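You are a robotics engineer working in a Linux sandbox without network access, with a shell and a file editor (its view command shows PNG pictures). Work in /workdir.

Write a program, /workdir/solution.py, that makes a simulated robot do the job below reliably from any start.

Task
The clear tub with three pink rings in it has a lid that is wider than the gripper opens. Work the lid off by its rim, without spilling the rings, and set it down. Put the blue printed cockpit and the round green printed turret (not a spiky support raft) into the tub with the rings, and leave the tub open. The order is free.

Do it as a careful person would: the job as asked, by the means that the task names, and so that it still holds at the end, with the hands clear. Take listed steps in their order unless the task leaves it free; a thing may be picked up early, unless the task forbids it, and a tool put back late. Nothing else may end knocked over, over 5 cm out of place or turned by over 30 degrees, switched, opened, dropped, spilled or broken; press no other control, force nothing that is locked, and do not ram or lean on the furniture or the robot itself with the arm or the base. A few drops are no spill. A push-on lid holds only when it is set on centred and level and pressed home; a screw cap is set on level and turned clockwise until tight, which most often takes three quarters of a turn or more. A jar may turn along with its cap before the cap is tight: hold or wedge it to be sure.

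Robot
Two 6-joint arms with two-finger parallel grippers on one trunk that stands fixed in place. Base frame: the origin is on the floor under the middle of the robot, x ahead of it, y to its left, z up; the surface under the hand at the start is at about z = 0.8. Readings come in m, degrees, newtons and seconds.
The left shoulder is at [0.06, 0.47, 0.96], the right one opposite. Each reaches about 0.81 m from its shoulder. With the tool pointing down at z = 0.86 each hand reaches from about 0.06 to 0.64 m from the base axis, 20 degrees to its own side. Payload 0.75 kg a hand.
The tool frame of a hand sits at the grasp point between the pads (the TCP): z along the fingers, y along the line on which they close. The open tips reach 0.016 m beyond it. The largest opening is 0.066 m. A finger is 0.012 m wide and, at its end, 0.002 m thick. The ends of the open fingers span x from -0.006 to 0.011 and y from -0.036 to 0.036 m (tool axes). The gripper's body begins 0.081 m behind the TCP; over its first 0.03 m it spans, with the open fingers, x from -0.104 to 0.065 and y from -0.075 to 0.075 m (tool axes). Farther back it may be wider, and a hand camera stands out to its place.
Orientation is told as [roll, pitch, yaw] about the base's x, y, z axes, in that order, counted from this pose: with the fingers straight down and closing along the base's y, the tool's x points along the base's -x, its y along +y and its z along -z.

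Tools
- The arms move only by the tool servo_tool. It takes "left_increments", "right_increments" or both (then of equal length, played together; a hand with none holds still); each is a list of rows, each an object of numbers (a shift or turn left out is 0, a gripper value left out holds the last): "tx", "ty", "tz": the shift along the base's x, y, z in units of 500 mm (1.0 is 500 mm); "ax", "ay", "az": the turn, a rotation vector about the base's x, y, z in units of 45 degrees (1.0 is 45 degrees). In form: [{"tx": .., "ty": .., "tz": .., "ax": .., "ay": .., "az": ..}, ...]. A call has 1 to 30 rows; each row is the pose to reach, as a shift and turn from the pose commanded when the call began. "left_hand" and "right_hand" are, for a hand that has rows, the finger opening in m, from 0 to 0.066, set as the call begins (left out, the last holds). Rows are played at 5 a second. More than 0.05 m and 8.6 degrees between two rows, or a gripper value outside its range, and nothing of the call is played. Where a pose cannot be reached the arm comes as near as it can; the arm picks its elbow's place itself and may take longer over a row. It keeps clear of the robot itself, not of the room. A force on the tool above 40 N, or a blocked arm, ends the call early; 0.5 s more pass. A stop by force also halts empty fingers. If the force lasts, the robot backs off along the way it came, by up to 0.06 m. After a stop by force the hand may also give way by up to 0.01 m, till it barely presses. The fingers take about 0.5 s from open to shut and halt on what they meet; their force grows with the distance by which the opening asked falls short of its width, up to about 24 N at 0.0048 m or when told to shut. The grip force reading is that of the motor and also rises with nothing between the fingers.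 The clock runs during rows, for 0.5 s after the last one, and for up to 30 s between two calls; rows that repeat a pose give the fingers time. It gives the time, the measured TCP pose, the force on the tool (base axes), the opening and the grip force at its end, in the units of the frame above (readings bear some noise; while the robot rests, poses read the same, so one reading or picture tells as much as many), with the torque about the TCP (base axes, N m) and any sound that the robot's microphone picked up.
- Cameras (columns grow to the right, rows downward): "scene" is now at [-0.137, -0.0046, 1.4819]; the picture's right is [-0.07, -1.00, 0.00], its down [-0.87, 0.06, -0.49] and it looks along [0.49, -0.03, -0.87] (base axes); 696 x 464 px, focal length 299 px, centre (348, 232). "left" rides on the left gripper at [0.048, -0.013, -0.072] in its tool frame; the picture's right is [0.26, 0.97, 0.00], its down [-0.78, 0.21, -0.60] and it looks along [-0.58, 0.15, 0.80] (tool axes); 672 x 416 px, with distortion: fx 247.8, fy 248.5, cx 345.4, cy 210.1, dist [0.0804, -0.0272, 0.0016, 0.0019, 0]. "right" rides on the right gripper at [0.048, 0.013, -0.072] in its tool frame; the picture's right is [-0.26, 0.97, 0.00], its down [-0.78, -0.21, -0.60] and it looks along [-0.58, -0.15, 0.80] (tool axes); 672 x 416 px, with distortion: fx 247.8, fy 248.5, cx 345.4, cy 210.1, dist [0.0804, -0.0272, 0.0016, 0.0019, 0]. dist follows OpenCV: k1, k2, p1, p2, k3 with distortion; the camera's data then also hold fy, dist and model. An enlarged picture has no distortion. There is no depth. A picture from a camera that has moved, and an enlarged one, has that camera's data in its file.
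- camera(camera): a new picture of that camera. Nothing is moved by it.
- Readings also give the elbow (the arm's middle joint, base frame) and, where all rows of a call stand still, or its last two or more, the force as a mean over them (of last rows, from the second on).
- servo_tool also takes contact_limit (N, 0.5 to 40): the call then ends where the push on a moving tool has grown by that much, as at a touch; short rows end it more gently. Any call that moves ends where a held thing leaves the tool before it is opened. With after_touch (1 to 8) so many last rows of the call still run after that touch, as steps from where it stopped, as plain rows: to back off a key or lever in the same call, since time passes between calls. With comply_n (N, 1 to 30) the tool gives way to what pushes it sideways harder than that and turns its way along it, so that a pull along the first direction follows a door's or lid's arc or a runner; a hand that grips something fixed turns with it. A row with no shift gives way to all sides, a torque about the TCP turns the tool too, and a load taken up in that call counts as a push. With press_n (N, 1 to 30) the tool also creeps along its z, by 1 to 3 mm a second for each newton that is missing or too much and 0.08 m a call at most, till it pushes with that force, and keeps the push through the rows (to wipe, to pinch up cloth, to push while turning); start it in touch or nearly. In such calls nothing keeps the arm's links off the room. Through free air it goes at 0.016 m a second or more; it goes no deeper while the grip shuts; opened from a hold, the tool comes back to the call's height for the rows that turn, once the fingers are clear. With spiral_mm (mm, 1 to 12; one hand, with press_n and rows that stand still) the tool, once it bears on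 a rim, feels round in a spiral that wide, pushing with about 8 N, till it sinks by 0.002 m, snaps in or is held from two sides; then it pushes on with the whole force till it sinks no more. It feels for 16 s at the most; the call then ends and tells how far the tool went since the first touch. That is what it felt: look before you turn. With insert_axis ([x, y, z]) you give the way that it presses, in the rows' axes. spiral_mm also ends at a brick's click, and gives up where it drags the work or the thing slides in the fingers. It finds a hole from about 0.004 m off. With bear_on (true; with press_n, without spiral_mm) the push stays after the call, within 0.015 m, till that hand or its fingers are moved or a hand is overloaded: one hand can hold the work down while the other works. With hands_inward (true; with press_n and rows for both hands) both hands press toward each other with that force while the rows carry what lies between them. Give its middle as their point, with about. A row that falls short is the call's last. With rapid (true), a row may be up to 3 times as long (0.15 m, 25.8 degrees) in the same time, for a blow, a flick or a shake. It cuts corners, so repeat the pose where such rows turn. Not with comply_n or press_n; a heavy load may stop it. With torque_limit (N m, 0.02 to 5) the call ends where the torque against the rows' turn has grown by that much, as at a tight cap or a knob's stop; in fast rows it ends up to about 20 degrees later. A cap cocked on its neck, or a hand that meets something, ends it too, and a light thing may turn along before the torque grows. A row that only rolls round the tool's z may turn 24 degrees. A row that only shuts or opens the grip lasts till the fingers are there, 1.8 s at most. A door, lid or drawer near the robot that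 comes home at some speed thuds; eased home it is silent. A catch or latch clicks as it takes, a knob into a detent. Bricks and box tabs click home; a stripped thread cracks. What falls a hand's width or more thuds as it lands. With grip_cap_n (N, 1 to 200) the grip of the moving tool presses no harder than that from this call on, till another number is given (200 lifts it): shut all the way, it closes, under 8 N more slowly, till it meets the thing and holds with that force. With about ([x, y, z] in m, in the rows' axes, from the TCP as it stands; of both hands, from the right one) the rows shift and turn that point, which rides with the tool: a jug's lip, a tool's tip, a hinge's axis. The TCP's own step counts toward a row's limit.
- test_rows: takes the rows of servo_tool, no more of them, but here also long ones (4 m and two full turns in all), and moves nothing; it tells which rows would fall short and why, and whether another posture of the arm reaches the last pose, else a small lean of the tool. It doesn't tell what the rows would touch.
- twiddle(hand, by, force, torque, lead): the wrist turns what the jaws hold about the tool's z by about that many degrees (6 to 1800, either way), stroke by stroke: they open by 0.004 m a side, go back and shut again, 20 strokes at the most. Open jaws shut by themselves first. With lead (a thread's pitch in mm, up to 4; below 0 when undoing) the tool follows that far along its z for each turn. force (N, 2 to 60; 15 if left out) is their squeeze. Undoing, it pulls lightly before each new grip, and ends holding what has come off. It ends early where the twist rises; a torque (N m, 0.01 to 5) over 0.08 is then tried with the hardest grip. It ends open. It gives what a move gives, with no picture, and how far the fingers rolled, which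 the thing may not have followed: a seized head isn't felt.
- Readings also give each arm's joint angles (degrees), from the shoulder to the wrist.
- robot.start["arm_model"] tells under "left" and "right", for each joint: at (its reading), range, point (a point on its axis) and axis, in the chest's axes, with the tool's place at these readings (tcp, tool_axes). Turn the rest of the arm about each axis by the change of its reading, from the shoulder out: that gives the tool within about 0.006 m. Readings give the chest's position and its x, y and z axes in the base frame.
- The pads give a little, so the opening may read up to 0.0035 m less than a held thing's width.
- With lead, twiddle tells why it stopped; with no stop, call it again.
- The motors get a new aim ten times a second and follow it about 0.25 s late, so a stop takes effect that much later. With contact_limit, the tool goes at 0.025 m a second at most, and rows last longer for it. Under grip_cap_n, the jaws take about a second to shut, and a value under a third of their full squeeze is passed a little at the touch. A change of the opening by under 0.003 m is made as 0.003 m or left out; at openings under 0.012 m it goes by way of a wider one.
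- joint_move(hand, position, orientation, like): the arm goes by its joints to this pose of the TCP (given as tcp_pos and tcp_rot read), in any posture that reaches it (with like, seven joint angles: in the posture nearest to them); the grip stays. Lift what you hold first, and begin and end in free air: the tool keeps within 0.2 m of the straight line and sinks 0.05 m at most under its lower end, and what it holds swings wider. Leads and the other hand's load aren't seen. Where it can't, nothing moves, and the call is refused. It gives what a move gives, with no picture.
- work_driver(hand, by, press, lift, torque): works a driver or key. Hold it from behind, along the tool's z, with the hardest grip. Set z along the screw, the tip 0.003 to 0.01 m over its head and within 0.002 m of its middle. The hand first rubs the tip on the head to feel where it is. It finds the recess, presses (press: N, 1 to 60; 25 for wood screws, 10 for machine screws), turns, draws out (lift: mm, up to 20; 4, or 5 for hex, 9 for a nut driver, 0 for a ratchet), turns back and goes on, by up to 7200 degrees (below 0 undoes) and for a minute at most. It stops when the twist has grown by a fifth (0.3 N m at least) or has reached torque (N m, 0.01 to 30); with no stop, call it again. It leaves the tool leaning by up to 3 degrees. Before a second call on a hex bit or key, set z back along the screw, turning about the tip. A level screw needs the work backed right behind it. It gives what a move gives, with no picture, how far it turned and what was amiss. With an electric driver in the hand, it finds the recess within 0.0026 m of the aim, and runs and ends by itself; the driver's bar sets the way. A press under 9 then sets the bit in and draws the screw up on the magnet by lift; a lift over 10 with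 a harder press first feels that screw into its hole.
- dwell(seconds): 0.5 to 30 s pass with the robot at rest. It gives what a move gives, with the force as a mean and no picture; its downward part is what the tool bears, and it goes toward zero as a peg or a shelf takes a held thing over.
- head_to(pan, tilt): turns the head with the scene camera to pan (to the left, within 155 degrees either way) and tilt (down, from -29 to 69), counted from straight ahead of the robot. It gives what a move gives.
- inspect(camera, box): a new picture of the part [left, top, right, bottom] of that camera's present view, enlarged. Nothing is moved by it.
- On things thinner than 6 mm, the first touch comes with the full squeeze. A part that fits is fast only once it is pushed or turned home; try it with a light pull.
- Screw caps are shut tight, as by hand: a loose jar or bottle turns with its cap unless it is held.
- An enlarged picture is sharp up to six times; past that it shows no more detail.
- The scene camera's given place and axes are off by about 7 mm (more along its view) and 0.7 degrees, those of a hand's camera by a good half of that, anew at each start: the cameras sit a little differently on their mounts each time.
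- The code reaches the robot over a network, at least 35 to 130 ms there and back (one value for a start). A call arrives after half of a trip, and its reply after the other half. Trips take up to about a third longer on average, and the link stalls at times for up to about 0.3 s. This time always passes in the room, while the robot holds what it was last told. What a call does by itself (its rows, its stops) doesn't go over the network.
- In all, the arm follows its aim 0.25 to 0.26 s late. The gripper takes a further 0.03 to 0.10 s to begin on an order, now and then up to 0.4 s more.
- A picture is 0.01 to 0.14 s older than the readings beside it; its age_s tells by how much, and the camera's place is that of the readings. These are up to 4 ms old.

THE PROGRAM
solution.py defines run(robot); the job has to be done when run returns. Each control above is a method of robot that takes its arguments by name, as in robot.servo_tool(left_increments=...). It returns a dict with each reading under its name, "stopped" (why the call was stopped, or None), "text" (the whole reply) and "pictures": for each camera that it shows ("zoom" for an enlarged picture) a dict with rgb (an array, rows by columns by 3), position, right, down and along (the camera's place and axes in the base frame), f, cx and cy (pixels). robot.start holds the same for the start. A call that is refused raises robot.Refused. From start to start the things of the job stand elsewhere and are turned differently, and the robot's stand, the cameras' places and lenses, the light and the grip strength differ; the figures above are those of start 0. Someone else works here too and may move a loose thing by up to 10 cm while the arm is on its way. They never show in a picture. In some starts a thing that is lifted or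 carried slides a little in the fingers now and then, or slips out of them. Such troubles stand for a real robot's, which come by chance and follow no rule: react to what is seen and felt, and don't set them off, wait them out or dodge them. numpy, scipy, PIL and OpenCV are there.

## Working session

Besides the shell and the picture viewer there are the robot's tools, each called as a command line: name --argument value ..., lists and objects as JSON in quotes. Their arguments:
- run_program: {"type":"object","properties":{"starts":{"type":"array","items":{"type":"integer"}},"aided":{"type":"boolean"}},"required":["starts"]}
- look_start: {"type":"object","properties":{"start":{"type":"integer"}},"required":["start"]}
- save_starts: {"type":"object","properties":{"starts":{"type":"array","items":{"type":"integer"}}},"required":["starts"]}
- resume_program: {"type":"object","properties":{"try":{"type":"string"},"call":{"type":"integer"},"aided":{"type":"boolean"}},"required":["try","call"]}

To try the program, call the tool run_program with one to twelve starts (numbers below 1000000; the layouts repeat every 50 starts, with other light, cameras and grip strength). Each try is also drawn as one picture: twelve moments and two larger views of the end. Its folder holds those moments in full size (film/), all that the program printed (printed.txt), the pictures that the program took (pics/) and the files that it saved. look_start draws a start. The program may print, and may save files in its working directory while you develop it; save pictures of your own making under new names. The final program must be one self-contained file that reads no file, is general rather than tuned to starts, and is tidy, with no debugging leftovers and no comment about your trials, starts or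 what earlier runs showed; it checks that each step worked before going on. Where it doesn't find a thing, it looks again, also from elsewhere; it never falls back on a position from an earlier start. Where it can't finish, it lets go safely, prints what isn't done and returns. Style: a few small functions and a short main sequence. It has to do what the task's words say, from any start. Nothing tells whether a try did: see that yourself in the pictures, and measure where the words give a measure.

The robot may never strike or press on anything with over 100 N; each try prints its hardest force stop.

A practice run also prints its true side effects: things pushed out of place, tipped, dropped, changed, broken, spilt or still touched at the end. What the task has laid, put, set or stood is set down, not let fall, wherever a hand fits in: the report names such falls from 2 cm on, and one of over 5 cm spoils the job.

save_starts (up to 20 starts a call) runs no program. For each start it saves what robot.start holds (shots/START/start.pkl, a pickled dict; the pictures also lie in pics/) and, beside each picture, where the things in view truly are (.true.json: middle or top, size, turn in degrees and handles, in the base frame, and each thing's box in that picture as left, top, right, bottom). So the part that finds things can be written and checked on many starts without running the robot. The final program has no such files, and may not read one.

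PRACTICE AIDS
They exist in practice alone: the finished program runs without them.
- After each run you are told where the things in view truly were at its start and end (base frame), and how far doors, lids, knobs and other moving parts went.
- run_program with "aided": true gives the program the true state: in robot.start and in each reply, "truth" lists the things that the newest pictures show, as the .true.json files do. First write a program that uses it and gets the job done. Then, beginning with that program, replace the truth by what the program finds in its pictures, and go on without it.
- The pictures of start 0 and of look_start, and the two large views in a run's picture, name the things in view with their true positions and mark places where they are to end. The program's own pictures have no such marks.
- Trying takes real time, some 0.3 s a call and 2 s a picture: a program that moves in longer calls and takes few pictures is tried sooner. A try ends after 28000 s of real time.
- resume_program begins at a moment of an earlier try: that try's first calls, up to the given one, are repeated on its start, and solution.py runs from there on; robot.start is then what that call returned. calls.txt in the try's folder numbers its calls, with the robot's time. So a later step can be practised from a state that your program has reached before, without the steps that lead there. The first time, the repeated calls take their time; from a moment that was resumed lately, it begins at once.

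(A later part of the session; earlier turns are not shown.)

```bash
cd /workdir && wc main.py && sed -n 1,430p main.py
```

```text
  857  5307 41380 main.py
"""Work the lid off the clear tub, set it down, and put the cockpit and the turret in."""
import itertools
import math
import re
from collections import namedtuple

import cv2
import numpy as np
from scipy.spatial.transform import Rotation

TABLE = 0.8
PIXEL = 0.001                       # metres per pixel of a plan view
UP = np.array([0.0, 0.0, 1.0])
TOOL_DOWN = np.diag([-1.0, 1.0, -1.0])
TIP = 0.016                         # the fingertips reach this far beyond the TCP
CORNER = 0.008                      # and this far toward the hand's camera
OPEN = 0.066
CLAMP = 16                          # newtons on the tub's wall while the lid is pried
SAG = 0.002                         # the fingertips hang about this much lower than they read
WRIST = 0.2                         # from the TCP to the wrist's centre
REACH, CHEST = 0.585, 0.265         # the wrist keeps within this of the shoulder, and this far ahead

# Half sizes in the tub's axes: x across it, away from the robot, and y along it, to the left.
LID, TUB = np.array([0.085, 0.1025]), np.array([0.077, 0.0945])
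WALL = 0.091                        # the end walls, half-way up
RIM, LID_TOP = TABLE + 0.072, TABLE + 0.075
ALOFT = RIM + 0.1, -15              # height and dip at which the lid clears the tub even if it droops in the fingers
# The bright lines of each: half sizes, corner radius and depth below the top.
LID_LINES = [(0.0835, 0.101, 0.018, 0), (0.0587, 0.0765, 0.006, 0)]
TUB_LINES = [(0.0795, 0.097, 0.016, 0.003), (0.064, 0.082, 0.008, 0.073)]

# Seen from any side: hue, area of the outline and least radius of a disc within it, and the height of its middle.
Part = namedtuple("Part", "name hue area core waist width round")
PARTS = [Part("blue cockpit", 221, (0.0006, 0.0026), 0.012, 0.01, 0.032, False),
         Part("green turret", 156, (0.0004, 0.0018), 0.0135, 0.006, 0.038, True)]
PINK = 351

Seen = namedtuple("Seen", "pos yaw score")
Tub = namedtuple("Tub", "pos yaw score covered")
Grasp = namedtuple("Grasp", "score arm part seen rot")


class Unfinished(Exception):
    """The job cannot be carried on."""


# ---------------------------------------------------------------- geometry

def turn(axis, degrees):
    return Rotation.from_rotvec(np.radians(degrees) * np.asarray(axis, float)).as_matrix()


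def bearing(vector):
    return math.degrees(math.atan2(vector[1], vector[0]))


def wrap(degrees, period=360):
    return (degrees + period / 2) % period - period / 2


def on_tub(tub, x, y, z):
    """The base-frame point at x, y in the tub's axes and at height z."""
    return np.append(tub.pos[:2], z) + turn(UP, tub.yaw) @ [x, y, 0]


def rounded_box(x, y, radius):
    """Points along the outline of a box with the given half sizes."""
    angles = np.radians(np.arange(5, 360, 10))
    rays = np.column_stack([np.cos(angles), np.sin(angles)])
    return np.sign(rays) * [x - radius, y - radius] + radius * rays


# ---------------------------------------------------------------- arms

class Arm:
    def __init__(self, robot, side, sounds):
        self.robot, self.side, self.sounds = robot, side, sounds
        self.sign = 1 if side == "left" else -1
        self.shoulder = np.array([0.06, 0.47 * self.sign, 0.96])
        self.off, self.twist = np.zeros(3), 0.0     # where the level hand is seen and felt, less where it reads
        self.read(robot.start)
        self.mount = camera_error(robot.start["pictures"][side], self)

    def read(self, reply):
        self.pos = np.array(reply[self.side + "_tcp_pos"])
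        self.rot = Rotation.from_euler("xyz", reply[self.side + "_tcp_rot"], degrees=True).as_matrix() @ TOOL_DOWN
        self.force = np.array(reply[self.side + "_contact_force"])
        self.width = reply[self.side + "_grip_width"]
        self.holding = self.width > 0.005 and reply[self.side + "_grasp_force"] > 3

    def shift(self, by=(0, 0, 0), swing=(0, 0, 0), step=0.035, swing_step=7.5, hold=0, grip=None, **options):
        """One straight move, by a shift in metres and a rotation vector in degrees."""
        count = np.clip(math.ceil(max(np.linalg.norm(by) / step, np.linalg.norm(swing) / swing_step)), 1, 30 - hold)
        whole = np.append(np.divide(by, 0.5), np.divide(swing, 45))
        rows = [dict(zip(("tx", "ty", "tz", "ax", "ay", "az"), (whole * min(i + 1, count) / count).tolist()))
                for i in range(count + hold)]
        if grip is not None:
            options[self.side + "_hand"] = float(grip)
        reply = self.robot.servo_tool(**{self.side + "_increments": rows}, **options)
        self.read(reply)
        self.sounds += re.findall(r"pop|snap", " ".join(re.findall(r"heard:.*", reply["text"])))
        log(self, reply)  #DEV
        return reply

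    def go(self, pos, rot=None, within=None, **options):
        """Move to a pose; with `within`, aim again until the soft joints have come that close."""
        rot = self.rot if rot is None else rot
        for _ in range(1 if within is None else 5):
            swing = Rotation.from_matrix(rot @ self.rot.T).as_rotvec(degrees=True)
            stopped = self.shift(pos - self.pos, swing, **options)["stopped"]
            if stopped or within is None or np.linalg.norm(pos - self.pos) < within:
                return not stopped
        return np.linalg.norm(pos - self.pos) < 0.012

    def stride(self, pos, rot, length=0.012):
        """Move in short strides, aiming anew at each, so that the soft joints keep to the line."""
        for aim in np.linspace(self.pos, pos, 1 + math.ceil(np.linalg.norm(pos - self.pos) / length))[1:]:
            self.go(aim, rot)

    def touch(self, direction, rows=10, force=4):
        """Creep along a direction until the hand bears lightly on something."""
        self.shift(hold=rows, press_n=force, insert_axis=np.asarray(direction, float).tolist())

    def shut(self):
        """Close the fingers, again if a stop halts them. True if they hold something."""
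        for _ in range(3):
            if not self.shift(grip=0.0, hold=2)["stopped"]:
                break
        return self.holding

    def tip(self, finger=0):
        """The end of one finger (-1 or 1 along the tool's y), or the middle between both."""
        return self.pos + self.rot @ [0, finger * self.width / 2, TIP]

    def rise(self, height):
        """Lift the fingertips to a height over the bench, drawing the hand in where the arm is stretched."""
        inward = -turn(UP, bearing(self.pos - self.shoulder))[:, 0] * max(0.04 - self.slack(self.pos, self.rot), 0)
        if self.tip()[2] < TABLE + height:
            self.go(self.pos + inward + (TABLE + height - self.tip()[2]) * UP, within=0.012, step=0.02)

    def park(self):
        """Rise, then wait to the side, where the hand hides nothing on the bench."""
        place = np.array([0.28, 0.45 * self.sign, 1.06])
        if np.linalg.norm(self.pos - place) > 0.04:
            self.rise(0.16)
            self.go(place, TOOL_DOWN, grip=OPEN)

    def roll(self, pos, rot):
        """How far the hand is turned about its fingers from the arm's own plane."""
        return self.sign * wrap(bearing(-rot[:, 0]) - bearing(pos - self.shoulder))

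    def slack(self, pos, rot):
        """How much farther the arm could stretch from a pose."""
        return REACH - np.linalg.norm((pos - WRIST * rot[:, 2] - self.shoulder)[:2])

    def reaches(self, pos, rot):
        wrist = pos - WRIST * rot[:, 2]
        return 0 < self.slack(pos, rot) < 0.29 and wrist[0] > CHEST and -100 < self.roll(wrist, rot) < 145

    def lean(self, pos, degrees, aside=0):
        """The turn that leans the fingers away from the shoulder, or some degrees aside from that way."""
        return turn(turn(UP, bearing(pos - self.shoulder) + aside)[:, 1], -degrees)

    def spot(self, part, near, within):
        """The part in a new picture of the hand's camera, which judges sizes less surely than the head's."""
        picture = self.robot.camera(camera=self.side)["pictures"][self.side]
        picture = dict(picture, position=picture["position"] + self.rot @ self.mount)
        return spot_part(picture, part._replace(core=0.0105), near, within)


# ---------------------------------------------------------------- pictures

def project(picture, points):
    rays = np.asarray(points, float) - picture["position"]
    depth = np.maximum(rays @ picture["along"], 1e-3)
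    a, b = rays @ picture["right"] / depth, rays @ picture["down"] / depth
    if picture.get("dist") is not None:
        k1, k2, p1, p2, k3 = picture["dist"]
        r2 = np.minimum(a * a + b * b, 3.0)
        radial = 1 + r2 * (k1 + r2 * (k2 + r2 * k3))
        a, b = (a * radial + 2 * p1 * a * b + p2 * (r2 + 2 * a * a),
                b * radial + p1 * (r2 + 2 * b * b) + 2 * p2 * a * b)
    return picture["cx"] + picture["f"] * a, picture["cy"] + picture.get("fy", picture["f"]) * b


def reframed(picture, origin, axes):
    """The picture with its camera given in another frame."""
    turned = {name: picture[name] @ axes for name in ("right", "down", "along")}
    return dict(picture, position=(picture["position"] - origin) @ axes, **turned)


def disc(radius):
    size = 2 * round(radius / PIXEL) + 1
    return cv2.getStructuringElement(cv2.MORPH_ELLIPSE, (size, size))


class Plan:
    """A picture redrawn from straight above, true to scale at the height of `centre`.

    Rows run along the base's x and columns along its y. The bench is made white.
    """

    def __init__(self, picture, centre, half):
        self.centre, self.eye = np.asarray(centre), np.asarray(picture["position"])
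        self.origin = self.centre[:2] - half
        shape = np.round(2 * np.ones(2) * half / PIXEL).astype(int)
        self.xy = self.origin + PIXEL * np.dstack(np.indices(shape))
        columns, rows = project(picture, np.dstack([self.xy, np.full(shape, centre[2])]))
        rgb = np.asarray(picture["rgb"], np.float32)
        grey = rgb.mean(2)
        low, high = np.percentile(grey, [55, 92])
        rgb = cv2.GaussianBlur(rgb / np.median(rgb[(grey >= low) & (grey <= high)], axis=0), (0, 0), 0.7)
        self.rgb = cv2.remap(rgb, columns.astype(np.float32), rows.astype(np.float32), cv2.INTER_LINEAR)
        self.hue, self.saturation, self.value = cv2.split(cv2.cvtColor(self.rgb, cv2.COLOR_RGB2HSV))

    def cells(self, points):
        cells = np.round((np.asarray(points)[..., :2] - self.origin) / PIXEL).astype(int)
        return np.clip(cells, 0, np.array(self.value.shape) - 1)

    def coloured(self, hue, spread=16, saturation=(0.22, 0.72)):
        return ((np.abs(wrap(self.hue - hue)) < spread) & (self.value > 0.1)
                & (self.saturation > saturation[0]) & (self.saturation < saturation[1]))

    def blobs(self, mask, core=0.0):
        """The points of each patch of the mask, holes filled, less what is thinner than a disc of radius `core`."""
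        solid = np.zeros(mask.shape, np.uint8)
        mask = cv2.morphologyEx(mask.astype(np.uint8), cv2.MORPH_CLOSE, disc(0.001))
        cv2.drawContours(solid, cv2.findContours(mask, cv2.RETR_EXTERNAL, cv2.CHAIN_APPROX_SIMPLE)[0], -1, 1, -1)
        count, labels = cv2.connectedComponents(cv2.morphologyEx(solid, cv2.MORPH_OPEN, disc(core)))
        return [self.xy[labels == i] for i in range(1, count)]


def fit_lines(plan, lines, yaws):
    """Where the bright lines of a clear box lie best. The score is the share of them that shows."""
    ridges = cv2.morphologyEx(plan.rgb.min(2), cv2.MORPH_TOPHAT, np.ones((9, 9), np.uint8))
    ridges = np.clip((ridges - np.median(ridges)) / 0.06, 0, 1).astype(np.float32)
    eye, middle = plan.eye - plan.centre, 160

    def fit(yaw, scale):
        stencil = np.zeros((2 * middle + 1,) * 2, np.float32)
        for *size, depth in lines:
            outline = scale * rounded_box(*size) @ turn(UP, yaw)[:2, :2].T
            outline += (eye[:2] - outline) * depth / (eye[2] + depth)
            cv2.polylines(stencil, [np.round(outline[:, ::-1] / PIXEL + middle).astype(np.int32)], True, 1.0)
        stencil /= stencil.sum()
        stencil = cv2.GaussianBlur(stencil, (0, 0), 1.2) - cv2.GaussianBlur(stencil, (0, 0), 7)
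        scores = cv2.filter2D(ridges, -1, stencil, borderType=cv2.BORDER_CONSTANT)
        return scores.max(), yaw, scale, np.unravel_index(scores.argmax(), scores.shape)

    _, yaw, scale, _ = max(fit(yaw, scale) for yaw in yaws for scale in (0.97, 1, 1.03))
    score, yaw, _, cell = max(fit(yaw + more, scale + wider) for more in np.arange(-2, 2.1, 0.5) for wider in (-0.015, 0, 0.015))
    return Seen(np.append(plan.xy[cell], plan.centre[2]), yaw, score)


def spot_part(picture, part, near, within):
    """The bulkiest outline of the part's colour and size within some metres of a point."""
    near, eye = np.append(near[:2], near[2] + part.waist), np.asarray(picture["position"])
    facing = Rotation.align_vectors([eye - near], [UP])[0].as_matrix()
    plan, found = Plan(reframed(picture, near, facing), np.zeros(3), within + 0.04), []
    for points in plan.blobs(plan.coloured(part.hue), 0.006):
        mask = np.zeros(plan.value.shape, np.uint8)
        mask[tuple(plan.cells(points).T)] = 1
        radius = PIXEL * cv2.distanceTransform(np.pad(mask, 1), cv2.DIST_L2, 5).max()
        body = max(plan.blobs(mask, 0.8 * radius), key=len) @ facing[:, :2].T
        ray = near + body.mean(0) - eye
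        scale, slant = (near - eye)[2] / ray[2], ray[:2] / ray[2]
        pos = eye + scale * ray - part.waist * UP
        away = np.linalg.norm((pos - near)[:2])
        print("      blob", part.name[:4], (pos - near)[:2].round(3), round(len(body) * scale ** 2), round(float(radius * scale), 4))  #DEV
        if part.area[0] < len(body) * (scale * PIXEL) ** 2 < part.area[1] and scale * radius > part.core and away < within:
            spread = np.cov((body[:, :2] - body[:, 2:] * slant).T) - np.outer(slant, slant) * 0.0065 ** 2
            found.append(Seen(pos, bearing(np.linalg.eigh(spread)[1][:, 1]), scale * radius - 0.1 * away))
    return max(found, key=lambda seen: seen.score, default=None)


def spot_fingertips(plan, ahead, across, width):
    """The foremost corners of two dark fingers that stand `width` apart, in the order of `across`."""
    dark = (plan.value < 0.45) & (plan.saturation < 0.35) & (plan.value > 0)
    points, tips = np.vstack([np.empty((0, 2))] + [b for b in plan.blobs(dark) if len(b) > 80]), []
    while len(points) and len(tips) < 2:
        foremost = points[(points @ ahead).argmax()]
        near = np.abs((points - foremost) @ across) < 0.6 * width
        tips.append(points[near & ((foremost - points) @ ahead < 0.0015)].mean(0))
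        points = points[~near]
    print("   tips", tips)  #DEV
    if len(tips) == 2 and abs(np.linalg.norm(tips[1] - tips[0]) - width) < 0.014:
        return sorted(tips, key=lambda tip: tip @ across)
    return None


def camera_error(picture, arm):
    """Where a hand's camera sits less where it is said to, in the tool's axes, judged by its own fingertips."""
    plan = Plan(reframed(picture, arm.tip(), arm.rot), np.zeros(3), np.array([0.024, 0.055]))
    tips = spot_fingertips(plan, [1, 0], [0, 1], arm.width + 0.005)
    if tips is None or abs(tips[1][0] - tips[0][0]) > 0.003:
        return np.zeros(3)
    return np.append([CORNER, 0] - np.mean(tips, 0), 0)


class Eyes:
    """The head camera."""

    def __init__(self, robot):
        self.robot = robot
        self.off = np.zeros(3)                      # where it sees things, less where the hands find them
        self.look(0)

    def picture(self, reply, name):
        picture = reply["pictures"][name]
        return dict(picture, position=picture["position"] - self.off)

    def look(self, pan=None):
        if pan is not None:
            self.robot.head_to(pan=pan, tilt=53)
        self.view = self.picture(self.robot.camera(camera="scene"), "scene")

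    def bench(self):
        return Plan(self.view, [0.42, 0, TABLE + 0.012], np.array([0.32, 0.72]))

    def zoom(self, centre, half):
        """An enlarged picture of what lies within `half` metres of a point."""
        corners = np.asarray(centre) + half * np.array([[1, 1, 0], [1, -1, 0], [-1, 1, 0], [-1, -1, 0]])
        columns, rows = project(self.view, corners)
        height, width = self.view["rgb"].shape[:2]
        size = np.clip(max(np.ptp(columns) / width, np.ptp(rows) / height), 1 / 6, 1) * np.array([width, height])
        middle = np.array([columns.min() + columns.max(), rows.min() + rows.max()]) / 2
        corner = np.clip(middle - size / 2, 0, [width, height] - size)
        box = [int(v) for v in (*corner, *(corner + size))]
        reply = self.robot.inspect(camera="scene", box=box)
        truth(reply)  #DEV
        return self.picture(reply, "zoom")

    def search(self, find, what):
        """Run a finder on a fresh picture, turning the head to other sides until it succeeds."""
        for pan in (None, 20, -20, 0):
            self.look(pan)
            found = find(self)
            if found is not None:
                return found
        raise Unfinished(f"I cannot see the {what}")


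# ---------------------------------------------------------------- finding things

def fit_tub(picture, near, covered):
    plan = Plan(picture, np.append(near[:2], RIM + 0.002), 0.2)
    return Tub(*fit_lines(plan, LID_LINES if covered else TUB_LINES, np.arange(-44, 45, 4)), covered)


def find_rings(eyes):
    bench = eyes.bench()
    pink = bench.coloured(PINK, 10, (0.18, 0.66)) & (bench.value > 0.5)
    density = cv2.blur(pink.astype(np.float32), (121, 121))
    return bench.xy[np.unravel_index(cv2.GaussianBlur(density, (0, 0), 20).argmax(), density.shape)]


def find_tub(eyes):
    """The outline that goes round the pink rings: the lid's, or that of the open tub."""
    rings = find_rings(eyes)
    picture = eyes.zoom(np.append(rings, RIM), 0.17)
    lid, bare = fit_tub(picture, rings, True), fit_tub(picture, rings, False)
    print("   tub", lid, bare)  #DEV
    fits = [lid, bare] if lid.score > min(bare.score + 0.04, 0.31) else [bare]
    return next((tub for tub in fits if tub.score > 0.16 and np.linalg.norm(tub.pos[:2] - rings) < 0.09), None)


def survey(eyes, left, right):
    """Take both hands out of the way and find the tub."""
    left.park()
    right.park()
    return eyes.search(find_tub, "tub")


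def find_part(eyes, part):
    """Take a close look at each patch of the part's colour; the bulkiest that passes is the part."""
    bench = eyes.bench()
    places = [np.append(b.mean(0), TABLE) for b in bench.blobs(bench.coloured(part.hue), 0.006)
              if len(b) * PIXEL ** 2 < 3 * part.area[1]]
    found = [spot_part(eyes.zoom(place, 0.07), part, place, 0.04) for place in places]
    print("   part", part.name, found)  #DEV
    return max(filter(None, found), key=lambda seen: seen.score, default=None)


def in_tub(eyes, tub):
    """The parts that lie in the open tub, each with its place."""
    floor = np.append(tub.pos[:2], TABLE + 0.018)
    plan = Plan(eyes.zoom(floor, 0.14), floor, 0.14)
    inside = (np.abs((plan.xy - floor[:2]) @ turn(UP, tub.yaw)[:2, :2]) < TUB).all(2)
    patches = {part: plan.xy[plan.coloured(part.hue, saturation=(0.15, 0.72)) & inside] for part in PARTS}
    print("   in tub", [len(p) for p in patches.values()])  #DEV
    return {part: points.mean(0) for part, points in patches.items() if len(points) * PIXEL ** 2 > 0.0004}


class Clutter:
    """What stands on the bench, as distance maps for low things, for the tub and for tall things."""

    def __init__(self, eyes, tub):
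        self.plan = plan = eyes.bench()
        self.things = (plan.saturation > 0.25) | (plan.value < 0.55)
        self.tub = (np.abs((plan.xy - tub.pos[:2]) @ turn(UP, tub.yaw)[:2, :2]) < TUB + 0.003).all(2)

    def distance(self, mask):
        """The signed distance from the mask, in metres."""
        mask = mask.astype(np.uint8)
        return PIXEL * (cv2.distanceTransform(1 - mask, cv2.DIST_L2, 5) - cv2.distanceTransform(mask, cv2.DIST_L2, 5))

    def others(self, part, pos):
        """The things other than the part that lies at pos."""
        own = self.plan.coloured(part.hue) & (np.linalg.norm(self.plan.xy - pos[:2], axis=2) < 0.038)
        return self.things & (cv2.dilate(own.astype(np.uint8), disc(0.008)) == 0)

    def layers(self, part, pos):
        """Distance maps with their heights. Whatever is bulky and stands behind the part counts as tall."""
        low = self.others(part, pos)
        joined = cv2.morphologyEx(low.astype(np.uint8), cv2.MORPH_CLOSE, disc(0.005))
        tall = cv2.dilate(cv2.erode(joined, np.ones((81, 81), np.uint8)), np.ones((57, 57), np.uint8))
        tall &= self.plan.xy[..., 0] > pos[0]
        return [(self.distance(low), 0.032), (self.distance(self.tub), 0.075), (self.distance(tall), 0.15)]

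    def clearance(self, layers, points):
        rows, columns = self.plan.cells(points).T
        return min(np.maximum(away[rows, columns], points[:, 2] - TABLE - height).min() for away, height in layers)


# ---------------------------------------------------------------- the lid

def side_pose(tub, arm, gap, toe=0, height=0.036, x=None):
    """The pose of an open hand that points at its end wall from `gap` away, jaws level, their middle at x.

    The left hand faces the wall with both fingertips; the right one leads with its far fingertip by `toe` degrees.
```

```bash
cd /workdir && sed -n 431,900p main.py
```

```text
    """
    dip, middle = (38, 0.017) if arm.side == "left" else (30, -0.016)
    rot = turn(UP, tub.yaw - 90 * arm.sign + toe - arm.twist) @ turn([0, 1, 0], dip - 90) @ TOOL_DOWN
    back = gap + OPEN / 2 * math.sin(math.radians(toe))
    tips = on_tub(tub, middle if x is None else x, arm.sign * (WALL + back), TABLE + height)
    return tips - arm.off - TIP * rot[:, 2], rot


def calibrate(pictures, tub, arm):
    """Compare the readings of a hand that rests on the lid with where its fingertips are. False if they don't show."""
    middle = on_tub(tub, 0, arm.sign * 0.07, LID_TOP + 0.01)
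    before, plan = (Plan(picture, middle, np.array([0.09, 0.05])) for picture in pictures)
    plan.value[cv2.erode(before.value, disc(0.005)) < 0.7] = 1      # what was dark already is no finger
    tips = spot_fingertips(plan, np.cross(arm.rot[:, 1], UP)[:2], arm.rot[:2, 1], arm.width)
    if tips is None:
        return False
    corner = 0.006 * arm.rot[:, 0]
    arm.off = np.append(np.mean(tips, 0) - (arm.tip() - corner)[:2], LID_TOP - (arm.tip() + corner)[2])
    arm.twist = wrap(bearing(tips[1] - tips[0]) - bearing(arm.rot[:, 1]))
    print("   CAL", arm.side, arm.off.round(4), round(arm.twist, 1), round(np.linalg.norm(tips[1] - tips[0]) - arm.width, 4))  #DEV
    return True


def refit(eyes, tub):
    return fit_tub(eyes.zoom(tub.pos, 0.17), tub.pos, True)


def stays(eyes, tub, within=0.008):
    now = refit(eyes, tub)
    print("   now", now)  #DEV
    return now.score > 0.2 and np.linalg.norm(now.pos - tub.pos) < within


def feel_lid(eyes, left, right, tub):
    """Rest both hands on the lid to learn how far off their readings are. False if that fails or the tub has moved."""
    for arm, opening in ((left, 0.056), (right, OPEN)):
        arm.go(*side_pose(tub, arm, 0.02, height=0.17, x=0.01), grip=opening)
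        arm.go(*side_pose(tub, arm, 0.0, height=0.135, x=0.01))
    if not stays(eyes, tub):
        return False
    for arm in (left, right):
        arm.stride(*side_pose(tub, arm, -0.02, height=0.105, x=0.01), 0.02)
        arm.touch(-UP, 14)
    pictures = eyes.view, eyes.zoom(tub.pos, 0.15)
    return stays(eyes, tub, 0.015) and calibrate(pictures, tub, left) and calibrate(pictures, tub, right)


def flank(arm, tub):
    """Take a hand from the top of the lid down beside the end wall."""
    arm.shift(0.035 * UP)
    for gap, height in ((0.075, 0.11), (0.075, 0.06)):
        arm.go(*side_pose(tub, arm, gap, height=height))


def lid_loose(arm):
    """The lid pops as it comes loose, and snaps if it takes again."""
    return arm.sounds[-1:] == ["pop"]


def squeeze(right, tub, swing=(0, 0, 0)):
    """Keep the right hand's far fingertip pressed on the wall while the hand turns about it."""
    along = turn(UP, tub.yaw)[:, 1]
    right.shift(along * np.clip(0.0006 * (CLAMP + 2 + right.force @ along), -0.003, 0.004), swing,
                swing_step=2, about=(right.tip(-1) - right.pos).tolist())
    return -right.force @ along


def clamp(eyes, right, tub, toe):
    """Push the tub against the left fingertips with one of the right ones. Returns the tub as it then stands."""
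    right.stride(*side_pose(tub, right, 0.028, toe))
    right.stride(*side_pose(tub, right, 0.012, toe))
    right.touch(turn(UP, tub.yaw)[:, 1], 12)
    for _ in range(10):
        if lid_loose(right) or squeeze(right, tub) > CLAMP:
            break
    return refit(eyes, tub)


def pry(right, tub, toe):
    """Roll the right hand about its far fingertip, which holds the wall down, so that the near one lifts the rim."""
    squeeze(right, tub, Rotation.from_matrix(side_pose(tub, right, 0, toe)[1] @ right.rot.T).as_rotvec(degrees=True))
    for _ in range(10):
        if lid_loose(right) or (right.tip(1) + right.off)[2] > RIM - 0.004:
            return
        squeeze(right, tub, 3.5 * turn(UP, tub.yaw)[:, 1])
        print("   A", (right.tip(-1) + right.off).round(4), "B", (right.tip(1) + right.off).round(4))  #DEV


def back_off(arm, tub):
    arm.shift(arm.sign * 0.045 * turn(UP, tub.yaw)[:, 1], step=0.012)


def loosen(eyes, right, tub):
    """Pry at the lid's right end, at one angle after another, until it stays loose. Returns the tub."""
    for toe in (4.5, 1.5, 7.5, -1.5):
        if lid_loose(right):
            break
        right.go(*side_pose(tub, right, 0.05, toe))
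        tub = clamp(eyes, right, tub, toe)
        pry(right, tub, toe)
        print("   popped", lid_loose(right), "toe", toe, "A", (right.tip(-1) + right.off).round(4), "B", (right.tip(1) + right.off).round(4))  #DEV
        right.shift(swing=-8 * turn(UP, tub.yaw)[:, 1], about=(right.tip(-1) - right.pos).tolist())
        back_off(right, tub)
    return refit(eyes, tub)


def pinch_pose(right, tub, x, y, z, dip):
    """The right hand's pose, jaws upright, with a rim at x, y, z deep between its fingers."""
    rot = turn(UP, tub.yaw - right.twist) @ turn([1, 0, 0], 90 - dip) @ TOOL_DOWN
    return on_tub(tub, x, y, z) - right.off - 0.008 * rot[:, 2], rot


def reach_rim(right, tub):
    """Slide the open jaws over the lid's rim until the lower finger meets the wall."""
    along = turn(UP, tub.yaw)[:, 1]
    pos, rot = pinch_pose(right, tub, 0, -LID[1] - 0.022, RIM + 0.002, 20)
    right.go(pos - 0.025 * along + 0.01 * UP, rot, grip=0.046)
    right.stride(pos, rot)
    right.stride(pos + 0.028 * along, rot, 0.01)
    right.touch(along, 8, 6)


def move_lid(right, tub, poses):
    """Take the rim through some poses. False if the lid is lost on the way."""
    for pose in poses:
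        right.go(*pinch_pose(right, tub, *pose), step=0.015, swing_step=3)
        peek(right, tub)  #DEV
        if right.width < 0.005:
            return False
    return True


def lift_lid(eyes, right, tub):
    """Pinch the rim, hinge the lid up, ease the grip so that the tub cannot hang on, and lift. True if it came alone."""
    eyes.look()
    rings = find_rings(eyes)
    if not (right.shut() and lid_loose(right)):
        return False
    right.go(right.pos + 0.032 * UP, step=0.01)
    right.shift(grip=0.018, hold=1)
    if not (right.shut() and move_lid(right, tub, [(0, -WALL, RIM + 0.06, 10), (0, -WALL, *ALOFT)])):
        return False
    eyes.look()
    print("   rings", (find_rings(eyes) - rings).round(3))  #DEV
    if np.linalg.norm(find_rings(eyes) - rings) < 0.025:
        return True
    move_lid(right, tub, [(0, -WALL, RIM + 0.04, 10), (0, -WALL, RIM, 20)])
    return False


def set_lid_down(right, tub, place):
    """Lay the lid at a place in the tub's axes: its far edge first, then the near one on the lower finger."""
    x, y = place[0], place[1] - LID[1] + 0.008
    if move_lid(right, tub, [(x, y, *ALOFT), (x, y + 0.004, TABLE + 0.08, 15), (x, y, TABLE + 0.055, 24)]):
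        right.shift(grip=0.02, hold=1)
        move_lid(right, tub, [(x, y, TABLE + 0.035, 32), (x, y, TABLE + 0.02, 38)])


def lid_place(clutter, tub):
    """The nearest bare stretch of bench to the right of the tub, in the tub's axes."""
    away = clutter.distance(clutter.things)
    grid = np.array(list(itertools.product(np.linspace(-1, 1, 15), repeat=2))) * LID

    def merit(place):
        points = tub.pos[:2] + (grid + place) @ turn(UP, tub.yaw)[:2, :2].T
        return min(away[tuple(clutter.plan.cells(points).T)].min(), 0.03) - 0.05 * np.linalg.norm(place)

    return max(itertools.product(np.arange(-0.12, 0.121, 0.01), np.arange(-0.245, -0.3, -0.01)), key=merit)


def take_lid_off(eyes, left, right, tub):
    """One go at the lid: the left hand backs the tub while the right one pries the rim up and takes hold of it."""
    place = lid_place(Clutter(eyes, tub), tub)
    print("   lid place", place)  #DEV
    if not feel_lid(eyes, left, right, tub):
        return
    flank(left, tub)
    flank(right, tub)
    if not stays(eyes, tub, 0.025):
        return
    tub = refit(eyes, tub)
    left.stride(*side_pose(tub, left, 0.025))
    left.stride(*side_pose(tub, left, -0.003))
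    tub = loosen(eyes, right, tub)
    if lid_loose(right):
        reach_rim(right, tub)
    back_off(left, tub)
    left.park()
    if lid_loose(right) and lift_lid(eyes, right, tub):
        set_lid_down(right, tub, place)
    right.shift(0.012 * UP - 0.04 * turn(UP, tub.yaw)[:, 1], step=0.008, grip=0.026)


def lid_on_bench(eyes, tub):
    near = on_tub(tub, 0, -0.26, TABLE + 0.011)
    lid = fit_lines(Plan(eyes.zoom(near, 0.22), near, 0.24), LID_LINES, np.arange(-90, 90, 4))
    print("   LID", lid.score, (lid.pos - near).round(3), lid.yaw)  #DEV
    return lid.score > 0.26


def open_tub(eyes, left, right):
    """Work at the lid until the tub is seen open. True if the lid is then seen lying flat beside it."""
    for _ in range(8):
        tub = survey(eyes, left, right)
        if lid_loose(right) and not tub.covered:
            return lid_on_bench(eyes, tub)
        take_lid_off(eyes, left, right, tub)
    raise Unfinished("the lid is still on, and the parts are not in the tub")


# ---------------------------------------------------------------- the parts

def hand_points(opening):
    """Points on the outside of the open hand and on its camera's line of sight, in the tool's axes."""
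    half = [(x * (0.007 + 0.42 * min(back, 0.065)), opening / 2 + 0.003 + 0.39 * min(back, 0.065), TIP - back)
            for back in np.arange(0, 0.09, 0.01) for x in (-1, 0, 1)]
    half += [(x, y, -0.08) for x, y in ((-0.104, 0), (-0.104, 0.045), (-0.07, 0.06), (-0.03, 0.075),
                                        (0.03, 0.075), (0.065, 0.035))]
    half += [(0.06, 0.025, -0.06), (0.04, 0.01, -0.05), (0.03, 0.01, -0.025)]
    return np.vstack([half, np.multiply(half, [1, -1, 1])])


def opening(part):
    return part.width + 0.022


def astride(part, pos, rot):
    """Where the TCP is when the open fingers stand on the bench to both sides of a part, a little past it if they lean."""
    rise = opening(part) / 2 * abs(rot[2, 1]) + max(-CORNER * rot[2, 0], 0.004 * rot[2, 0])
    return np.append(pos[:2] + rot[:2] @ [-0.005, 0, 0.008], TABLE + rise) - TIP * rot[:, 2]


def grasps(clutter, arm, part, seen):
    """The attitudes in which a hand reaches a part, scored by the room round it and by how upright it is."""
    layers, body = clutter.layers(part, seen.pos), hand_points(opening(part))
    swept = np.vstack([body - [0, 0, back] for back in (0, 0.02, 0.045)])
    outward = bearing(seen.pos - arm.shoulder)
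    yaws = ([(outward + more, 0) for more in range(0, 360, 15)] if part.round
            else [(seen.yaw + flip + skew, skew) for flip in (0, 180) for skew in (0, -20, 20)])
    leans = [(0, 0)] + list(itertools.product(range(4, 53, 4), range(0, 360, 45)))
    for (yaw, skew), (lean, aside) in itertools.product(yaws, leans):
        rot = arm.lean(seen.pos, lean, aside) @ turn(UP, yaw) @ TOOL_DOWN
        pos = astride(part, seen.pos, rot)
        if abs(rot[2, 1]) < 0.42 and arm.reaches(pos, rot):
            points = pos + swept @ rot.T
            room = min(clutter.clearance(layers, points), points[swept[:, 2] < -0.04, 2].min() - TABLE - 0.012, 0.02)
            cost = (0.0005 * lean + 0.0004 * abs(skew) + 0.035 * abs(rot[2, 1]) + 0.00001 * abs(arm.roll(pos, rot))
                    + 0.3 * max(0.03 - arm.slack(pos, rot), 0))
            yield Grasp(room - cost, arm, part, seen, rot)


def tries(history, grasp):
    return [old for old in history if old.arm is grasp.arm and old.part is grasp.part]


def best_grasp(clutter, arms, found, history):
    """The best grasp of all. The left hand, which cannot reach into the tub, and what was tried before count less."""
    def merit(grasp):
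        tried = tries(history, grasp)
        alike = sum(np.trace(old.rot.T @ grasp.rot) > 2.8 for old in tried)
        return grasp.score - 0.005 * alike - (0.012 + 0.02 * len(tried) if grasp.arm.side == "left" else 0)

    options = [grasp for part, seen in found.items() for arm in arms for grasp in grasps(clutter, arm, part, seen)]
    if not options:
        raise Unfinished("I cannot reach the " + " or the ".join(part.name for part in found))
    return max(options, key=merit)


def home_in(eyes, grasp):
    """Close in on the part by the hand's camera. Returns the pose that straddles it, or None if it has been moved."""
    arm, part, seen, rot = grasp[1:]
    pos = astride(part, seen.pos, rot)
    arm.go(pos - 0.08 * rot[:, 2] + 0.07 * UP, rot, grip=opening(part))
    arm.go(pos - 0.08 * rot[:, 2], rot, within=0.01)
    now = spot_part(eyes.zoom(seen.pos, 0.13), part, seen.pos, 0.11)
    print("   head", None if now is None else (now.pos - seen.pos).round(3)[:2])  #DEV
    if now is not None and np.linalg.norm(now.pos - seen.pos) > 0.02:
        return None
    for within in (0.05, 0.025):
        before, seen = seen, arm.spot(part, np.append(seen.pos[:2], TABLE + SAG), within)
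        print("   hand sees", seen, None if seen is None else (seen.pos - before.pos).round(4))  #DEV
        if seen is None:
            return None
        if not part.round:
            rot = turn(UP, wrap(seen.yaw - before.yaw, 180)) @ rot
        rot = arm.lean(seen.pos, np.clip(-350 * arm.slack(astride(part, seen.pos, rot), rot), 0, 6)) @ rot
        pos = astride(part, seen.pos, rot)
        arm.go(pos + SAG * UP - 0.045 * rot[:, 2], rot, within=0.004)
    return pos, rot


def pick(arm, part, pos, rot):
    """Feel for the bench, short of the part if the fingers lean, and correct by sight. True when the part is held."""
    aim = pos + SAG * UP - 0.02 * np.append(rot[:2, 2], 0)
    free = arm.go(aim + 0.015 * UP, rot, step=0.01) and arm.go(aim + 0.008 * UP, rot)
    for tolerance in (0.005, 0.005, 0.007, 0.01):
        if not free:
            break
        arm.touch(-UP, 10)
        felt = arm.pos[2] - pos[2]
        print("   touch", arm.side, (arm.pos - pos).round(4), round(felt, 4))  #DEV
        seen = arm.spot(part, np.append(arm.tip()[:2], TABLE + felt), 0.04)
        miss = ((pos if seen is None else astride(part, seen.pos, arm.rot)) - arm.pos) * [1, 1, 0]
        print("   miss", None if seen is None else round(miss @ np.cross(rot[:, 1], UP), 4), round(miss @ rot[:, 1], 4))  #DEV
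        if felt < 0.016 and np.linalg.norm(miss) < tolerance:
            arm.shift(0.007 * UP)
            held = arm.shut()  #DEV
            print("   width", arm.width); peek(arm, 0)  #DEV
            return held and abs(arm.width - part.width) < 0.022  #DEV
            return arm.shut() and abs(arm.width - part.width) < 0.022
        free = felt < 0.016 and arm.go(arm.pos + miss + 0.008 * UP, rot, within=0.004, step=0.008)
    return False


def upright(arm, place, yaw):
    """Fingers straight down, at the yaw or its opposite, whichever turns the wrist less."""
    return min((turn(UP, yaw + flip) @ TOOL_DOWN for flip in (0, 180)),
               key=lambda rot: abs(arm.roll(place, rot) - arm.roll(arm.pos, arm.rot) / 2))


def carry(arm, place, rot, heights):
    """Take the held part over a place, at one height of the fingertips after another. False if it is lost."""
    for height in heights:
        arm.go(np.append(place[:2], TABLE + TIP + height), rot, 0.005, step=0.02, swing_step=6)
        if arm.width < 0.015:
            return False
    return True


def let_go(arm):
    """Lower the held part until it bears, open the fingers and rise."""
    arm.touch(-UP, 12)
    print("   put", arm.side, round(arm.tip()[2] - TABLE, 4))  #DEV
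    peek(arm, 0)  #DEV
    arm.shift(0.005 * UP, grip=min(arm.width + 0.014, OPEN), hold=2)
    arm.shift(0.1 * UP, step=0.02)


def relay_place(clutter, arms, grasp):
    """A bare place, well away from the bench's edge, that both hands reach."""
    plan = clutter.plan
    others = clutter.distance(clutter.others(grasp.part, grasp.seen.pos))
    room = np.minimum(others + 0.01, clutter.distance(clutter.tub))
    left, right = (np.linalg.norm(plan.xy - arm.shoulder[:2], axis=2) for arm in arms)
    strain = 0.7 * np.maximum(right - REACH + 0.03, 0) + 5 * np.maximum(left - REACH + 0.03, 0) + 0.05 * right
    merit = np.minimum(room, 0.075) - 3 * np.maximum(0.045 - others, 0) - strain - (plan.xy[..., 0] < 0.28)
    return np.append(plan.xy[np.unravel_index(merit.argmax(), merit.shape)], TABLE)


def relay(clutter, arms, grasp, firm):
    """Set the held part down where the right hand can take it well. Only a firm hold will do to cross the tub's rim."""
    arm, place = grasp.arm, relay_place(clutter, arms, grasp)
    way = clutter.plan.cells(np.linspace(grasp.seen.pos, place, 20))
    clear = clutter.distance(clutter.tub)[tuple(way.T)].min() > 0.05
    print("   relay", place.round(3)[:2], clear, firm)  #DEV
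    if clear or firm:
        place, height = place + arm.tip() - grasp.seen.pos, 0.05 if clear else 0.1
        arm.rise(height)
        carry(arm, place, turn(UP, -65) @ TOOL_DOWN, (height, 0.022))
    if arm.holding:
        let_go(arm)


def tub_place(tub, taken):
    """A free place on the tub's floor behind the rings, in the tub's axes."""
    return max([(0.024, y, 0) for y in (-0.027, 0.027)],
               key=lambda place: min((np.linalg.norm(on_tub(tub, *place)[:2] - xy) for xy in taken), default=0))


def put_in(eyes, right, tub, place, off):
    """Carry the held part over the rim, look where the tub stands by now, and set the part down in it."""
    right.rise(0.1)
    if carry(right, on_tub(tub, *place) + off, upright(right, tub.pos, tub.yaw), (0.1,)):
        was = tub  #DEV
        eyes.look()
        tub = find_tub(eyes) or tub
        print("   over tub", round(float(tub.score), 2), (tub.pos - was.pos).round(3)[:2], tub.yaw - was.yaw)  #DEV
        if carry(right, on_tub(tub, *place) + off, upright(right, tub.pos, tub.yaw), (0.1, 0.05, 0.024)):
            let_go(right)


def load_tub(eyes, left, right):
    """Move one part a round: into the tub with the right hand, or within its reach with the left."""
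    history = []
    while True:
        tub = survey(eyes, left, right)
        loaded = in_tub(eyes, tub)
        missing = [part for part in PARTS if part not in loaded]
        if not missing:
            return
        if len(history) == 12:
            raise Unfinished("not in the tub: " + ", ".join(part.name for part in missing))
        found = {part: eyes.search(lambda e: find_part(e, part), part.name) for part in missing}
        clutter = Clutter(eyes, tub)
        grasp = best_grasp(clutter, (left, right), found, history)
        arm, part, tolerance = grasp.arm, grasp.part, 0.006 + 0.003 * len(tries(history, grasp))
        history.append(grasp)
        print("   GRASP", grasp.arm.side, grasp.part.name, round(grasp.score, 4), grasp.seen.pos.round(3)[:2], round(np.degrees(np.arccos(min(1, -grasp.rot[2, 2])))), round(bearing(-grasp.rot[:, 0])), "tilt%d" % np.degrees(np.arcsin(grasp.rot[2, 1])))  #DEV
        pose = home_in(eyes, grasp)
        if pose is None or not pick(arm, part, *pose):
            arm.shift(grip=opening(part), hold=2)
            continue
        firm = abs(arm.width - part.width) < tolerance
        if firm and arm is right:
            put_in(eyes, right, tub, tub_place(tub, loaded.values()), right.tip() - grasp.seen.pos)
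        else:
            relay(clutter, (left, right), grasp, firm)


def run(robot):
    sounds = []
    left, right = Arm(robot, "left", sounds), Arm(robot, "right", sounds)
    try:
        eyes = Eyes(robot)
        lid_down = open_tub(eyes, left, right)
        eyes.off = left.off * [1, 1, 0]
        load_tub(eyes, left, right)
        if not lid_down:
            raise Unfinished("both parts are in the open tub, but I do not see the lid lying flat on the bench")
        print("Done: the lid is off and set down, and the cockpit and the turret are in the tub.")
    except (Unfinished, robot.Refused) as trouble:
        print("Not done:", trouble)
        for arm in (left, right):
            if arm.holding:
                arm.touch(-UP, 28)
                let_go(arm)
            arm.park()
```

```bash
cd /workdir && cat dev.py mk.sh sum.sh; ls; ls runs | tail -30
```

```text
DEV = {"last": {}}
def log(arm, r):
    s = arm.side
    ex = [l for l in r["text"].split("\n") if not l.startswith(("left_", "right_", "chest", "head", "time")) and "joints allow" not in l and "stops so far" not in l]
    print("#", s[0], r["time"], r[s + "_tcp_pos"], r[s + "_tcp_rot"], "F", r[s + "_contact_force"], "w", r[s + "_grip_width"], r[s + "_grasp_force"], "J", [round(j) for j in r[s + "_joint angles"]])
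    for l in ex: print("   >>", r["time"], l[:230])
def truth(r):
    out = []
    for t in r.get("truth", []):
        if t["name"] in ("print tub", "print tub lid", "printed turret", "printed cockpit"):
            key = (t["name"], round(t["size"][0], 3)); val = (t["centre"], t["yaw"], t.get("tilt"))
            if DEV["last"].get(key) != val: out.append((t["name"][-7:], *val))
            DEV["last"][key] = val
    if out: print("      TRUE", out)
def peek(arm, tub):
    if "truth" in arm.robot.start:
        r = arm.robot.camera(camera="scene"); truth(r)
import builtins
def print(*a):
    with open("log.txt", "a") as f: builtins.print(*a, file=f)
    if str(a[0]).startswith(("Done", "Not done")): builtins.print(*a)
cat /workdir/main.py /workdir/dev.py > /workdir/solution.py
python - "$@" <<'PY'
import re,sys
for d in sys.argv[1:]:
    out=[d[4:]]
    for l in open(f'/workdir/runs/{d}/log.txt').read().split('\n'):
        t=re.sub(r'\s+',' ',l.strip()); t=re.sub(r'array\(|np.float\d+\(|Seen\(pos=','',t); t=re.sub(r'(\d\.\d{3})\d+',r'\1',t)
        if t.startswith(('#','TRUE','A ','lid place','tips','now','part ','tub ','blob','clamped','in tub','CAL','relay')) or not t or 'out of reach' in t: continue
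        if t.startswith('hand sees'): t='sees '+(t[t.rindex('['):] if '[' in t else 'NONE'); t=re.sub(r' -?0\.\d* ?\]',']',t)
        if t.startswith('touch'): t='t='+t.split()[-1]
        if t.startswith('popped'): t=' '.join(t.split()[:4])
        if t.startswith(('rings','LID')): t=re.sub(r'\[[^\[]*\]\), yaw.*score=','s=',t)
        if t.startswith('>>'): t=t[:110] if 'heard' not in t else t.split('heard:')[1]
        t=t.replace('GRASP','\n G').replace('right','r').replace('left','l').replace('green turret','tur').replace('blue cockpit','coc').replace('width ','w=')
        if t.startswith('Done'): t='DONE'
        out.append(t.replace('0.0','.0'))
    print(' '.join(out))
PY
base.py
dev.py
e1.py
e10.py
e2.py
e3.py
e4.py
e5.py
e6.py
e7.py
e8.py
e9.py
ik.py
last.sh
lid.sh
main.py
main_019.py
main_023.py
main_026.py
mk.sh
mont.py
pics
plot.py
pnp.py
runs
see.py
shots
show.sh
solution.py
start0
sum.sh
t1.py
t10.py
t11.py
t12.py
t13.py
t14.py
t15.py
t16.py
t17.py
t18.py
t19.py
t2.py
t20.py
t21.py
t3.py
t4.py
t5.py
t6.py
t7.py
t8.py
t9.py
tab.py
tab2.py
x1.py
x2.py
x3.py
x4.py
x5.py
027_start111
027_start112
027_start115
027_start116
027_start117
028_start150
028_start151
028_start152
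028_start153
028_start154
028_start156
028_start158
028_start160
028_start163
028_start164
028_start168
028_start169
029_start153
030_start153
031_start153
031_start160
031_start201
031_start208
031_start213
032_start160
032_start208
032_start210
032_start213
032_start258
032_start263
```

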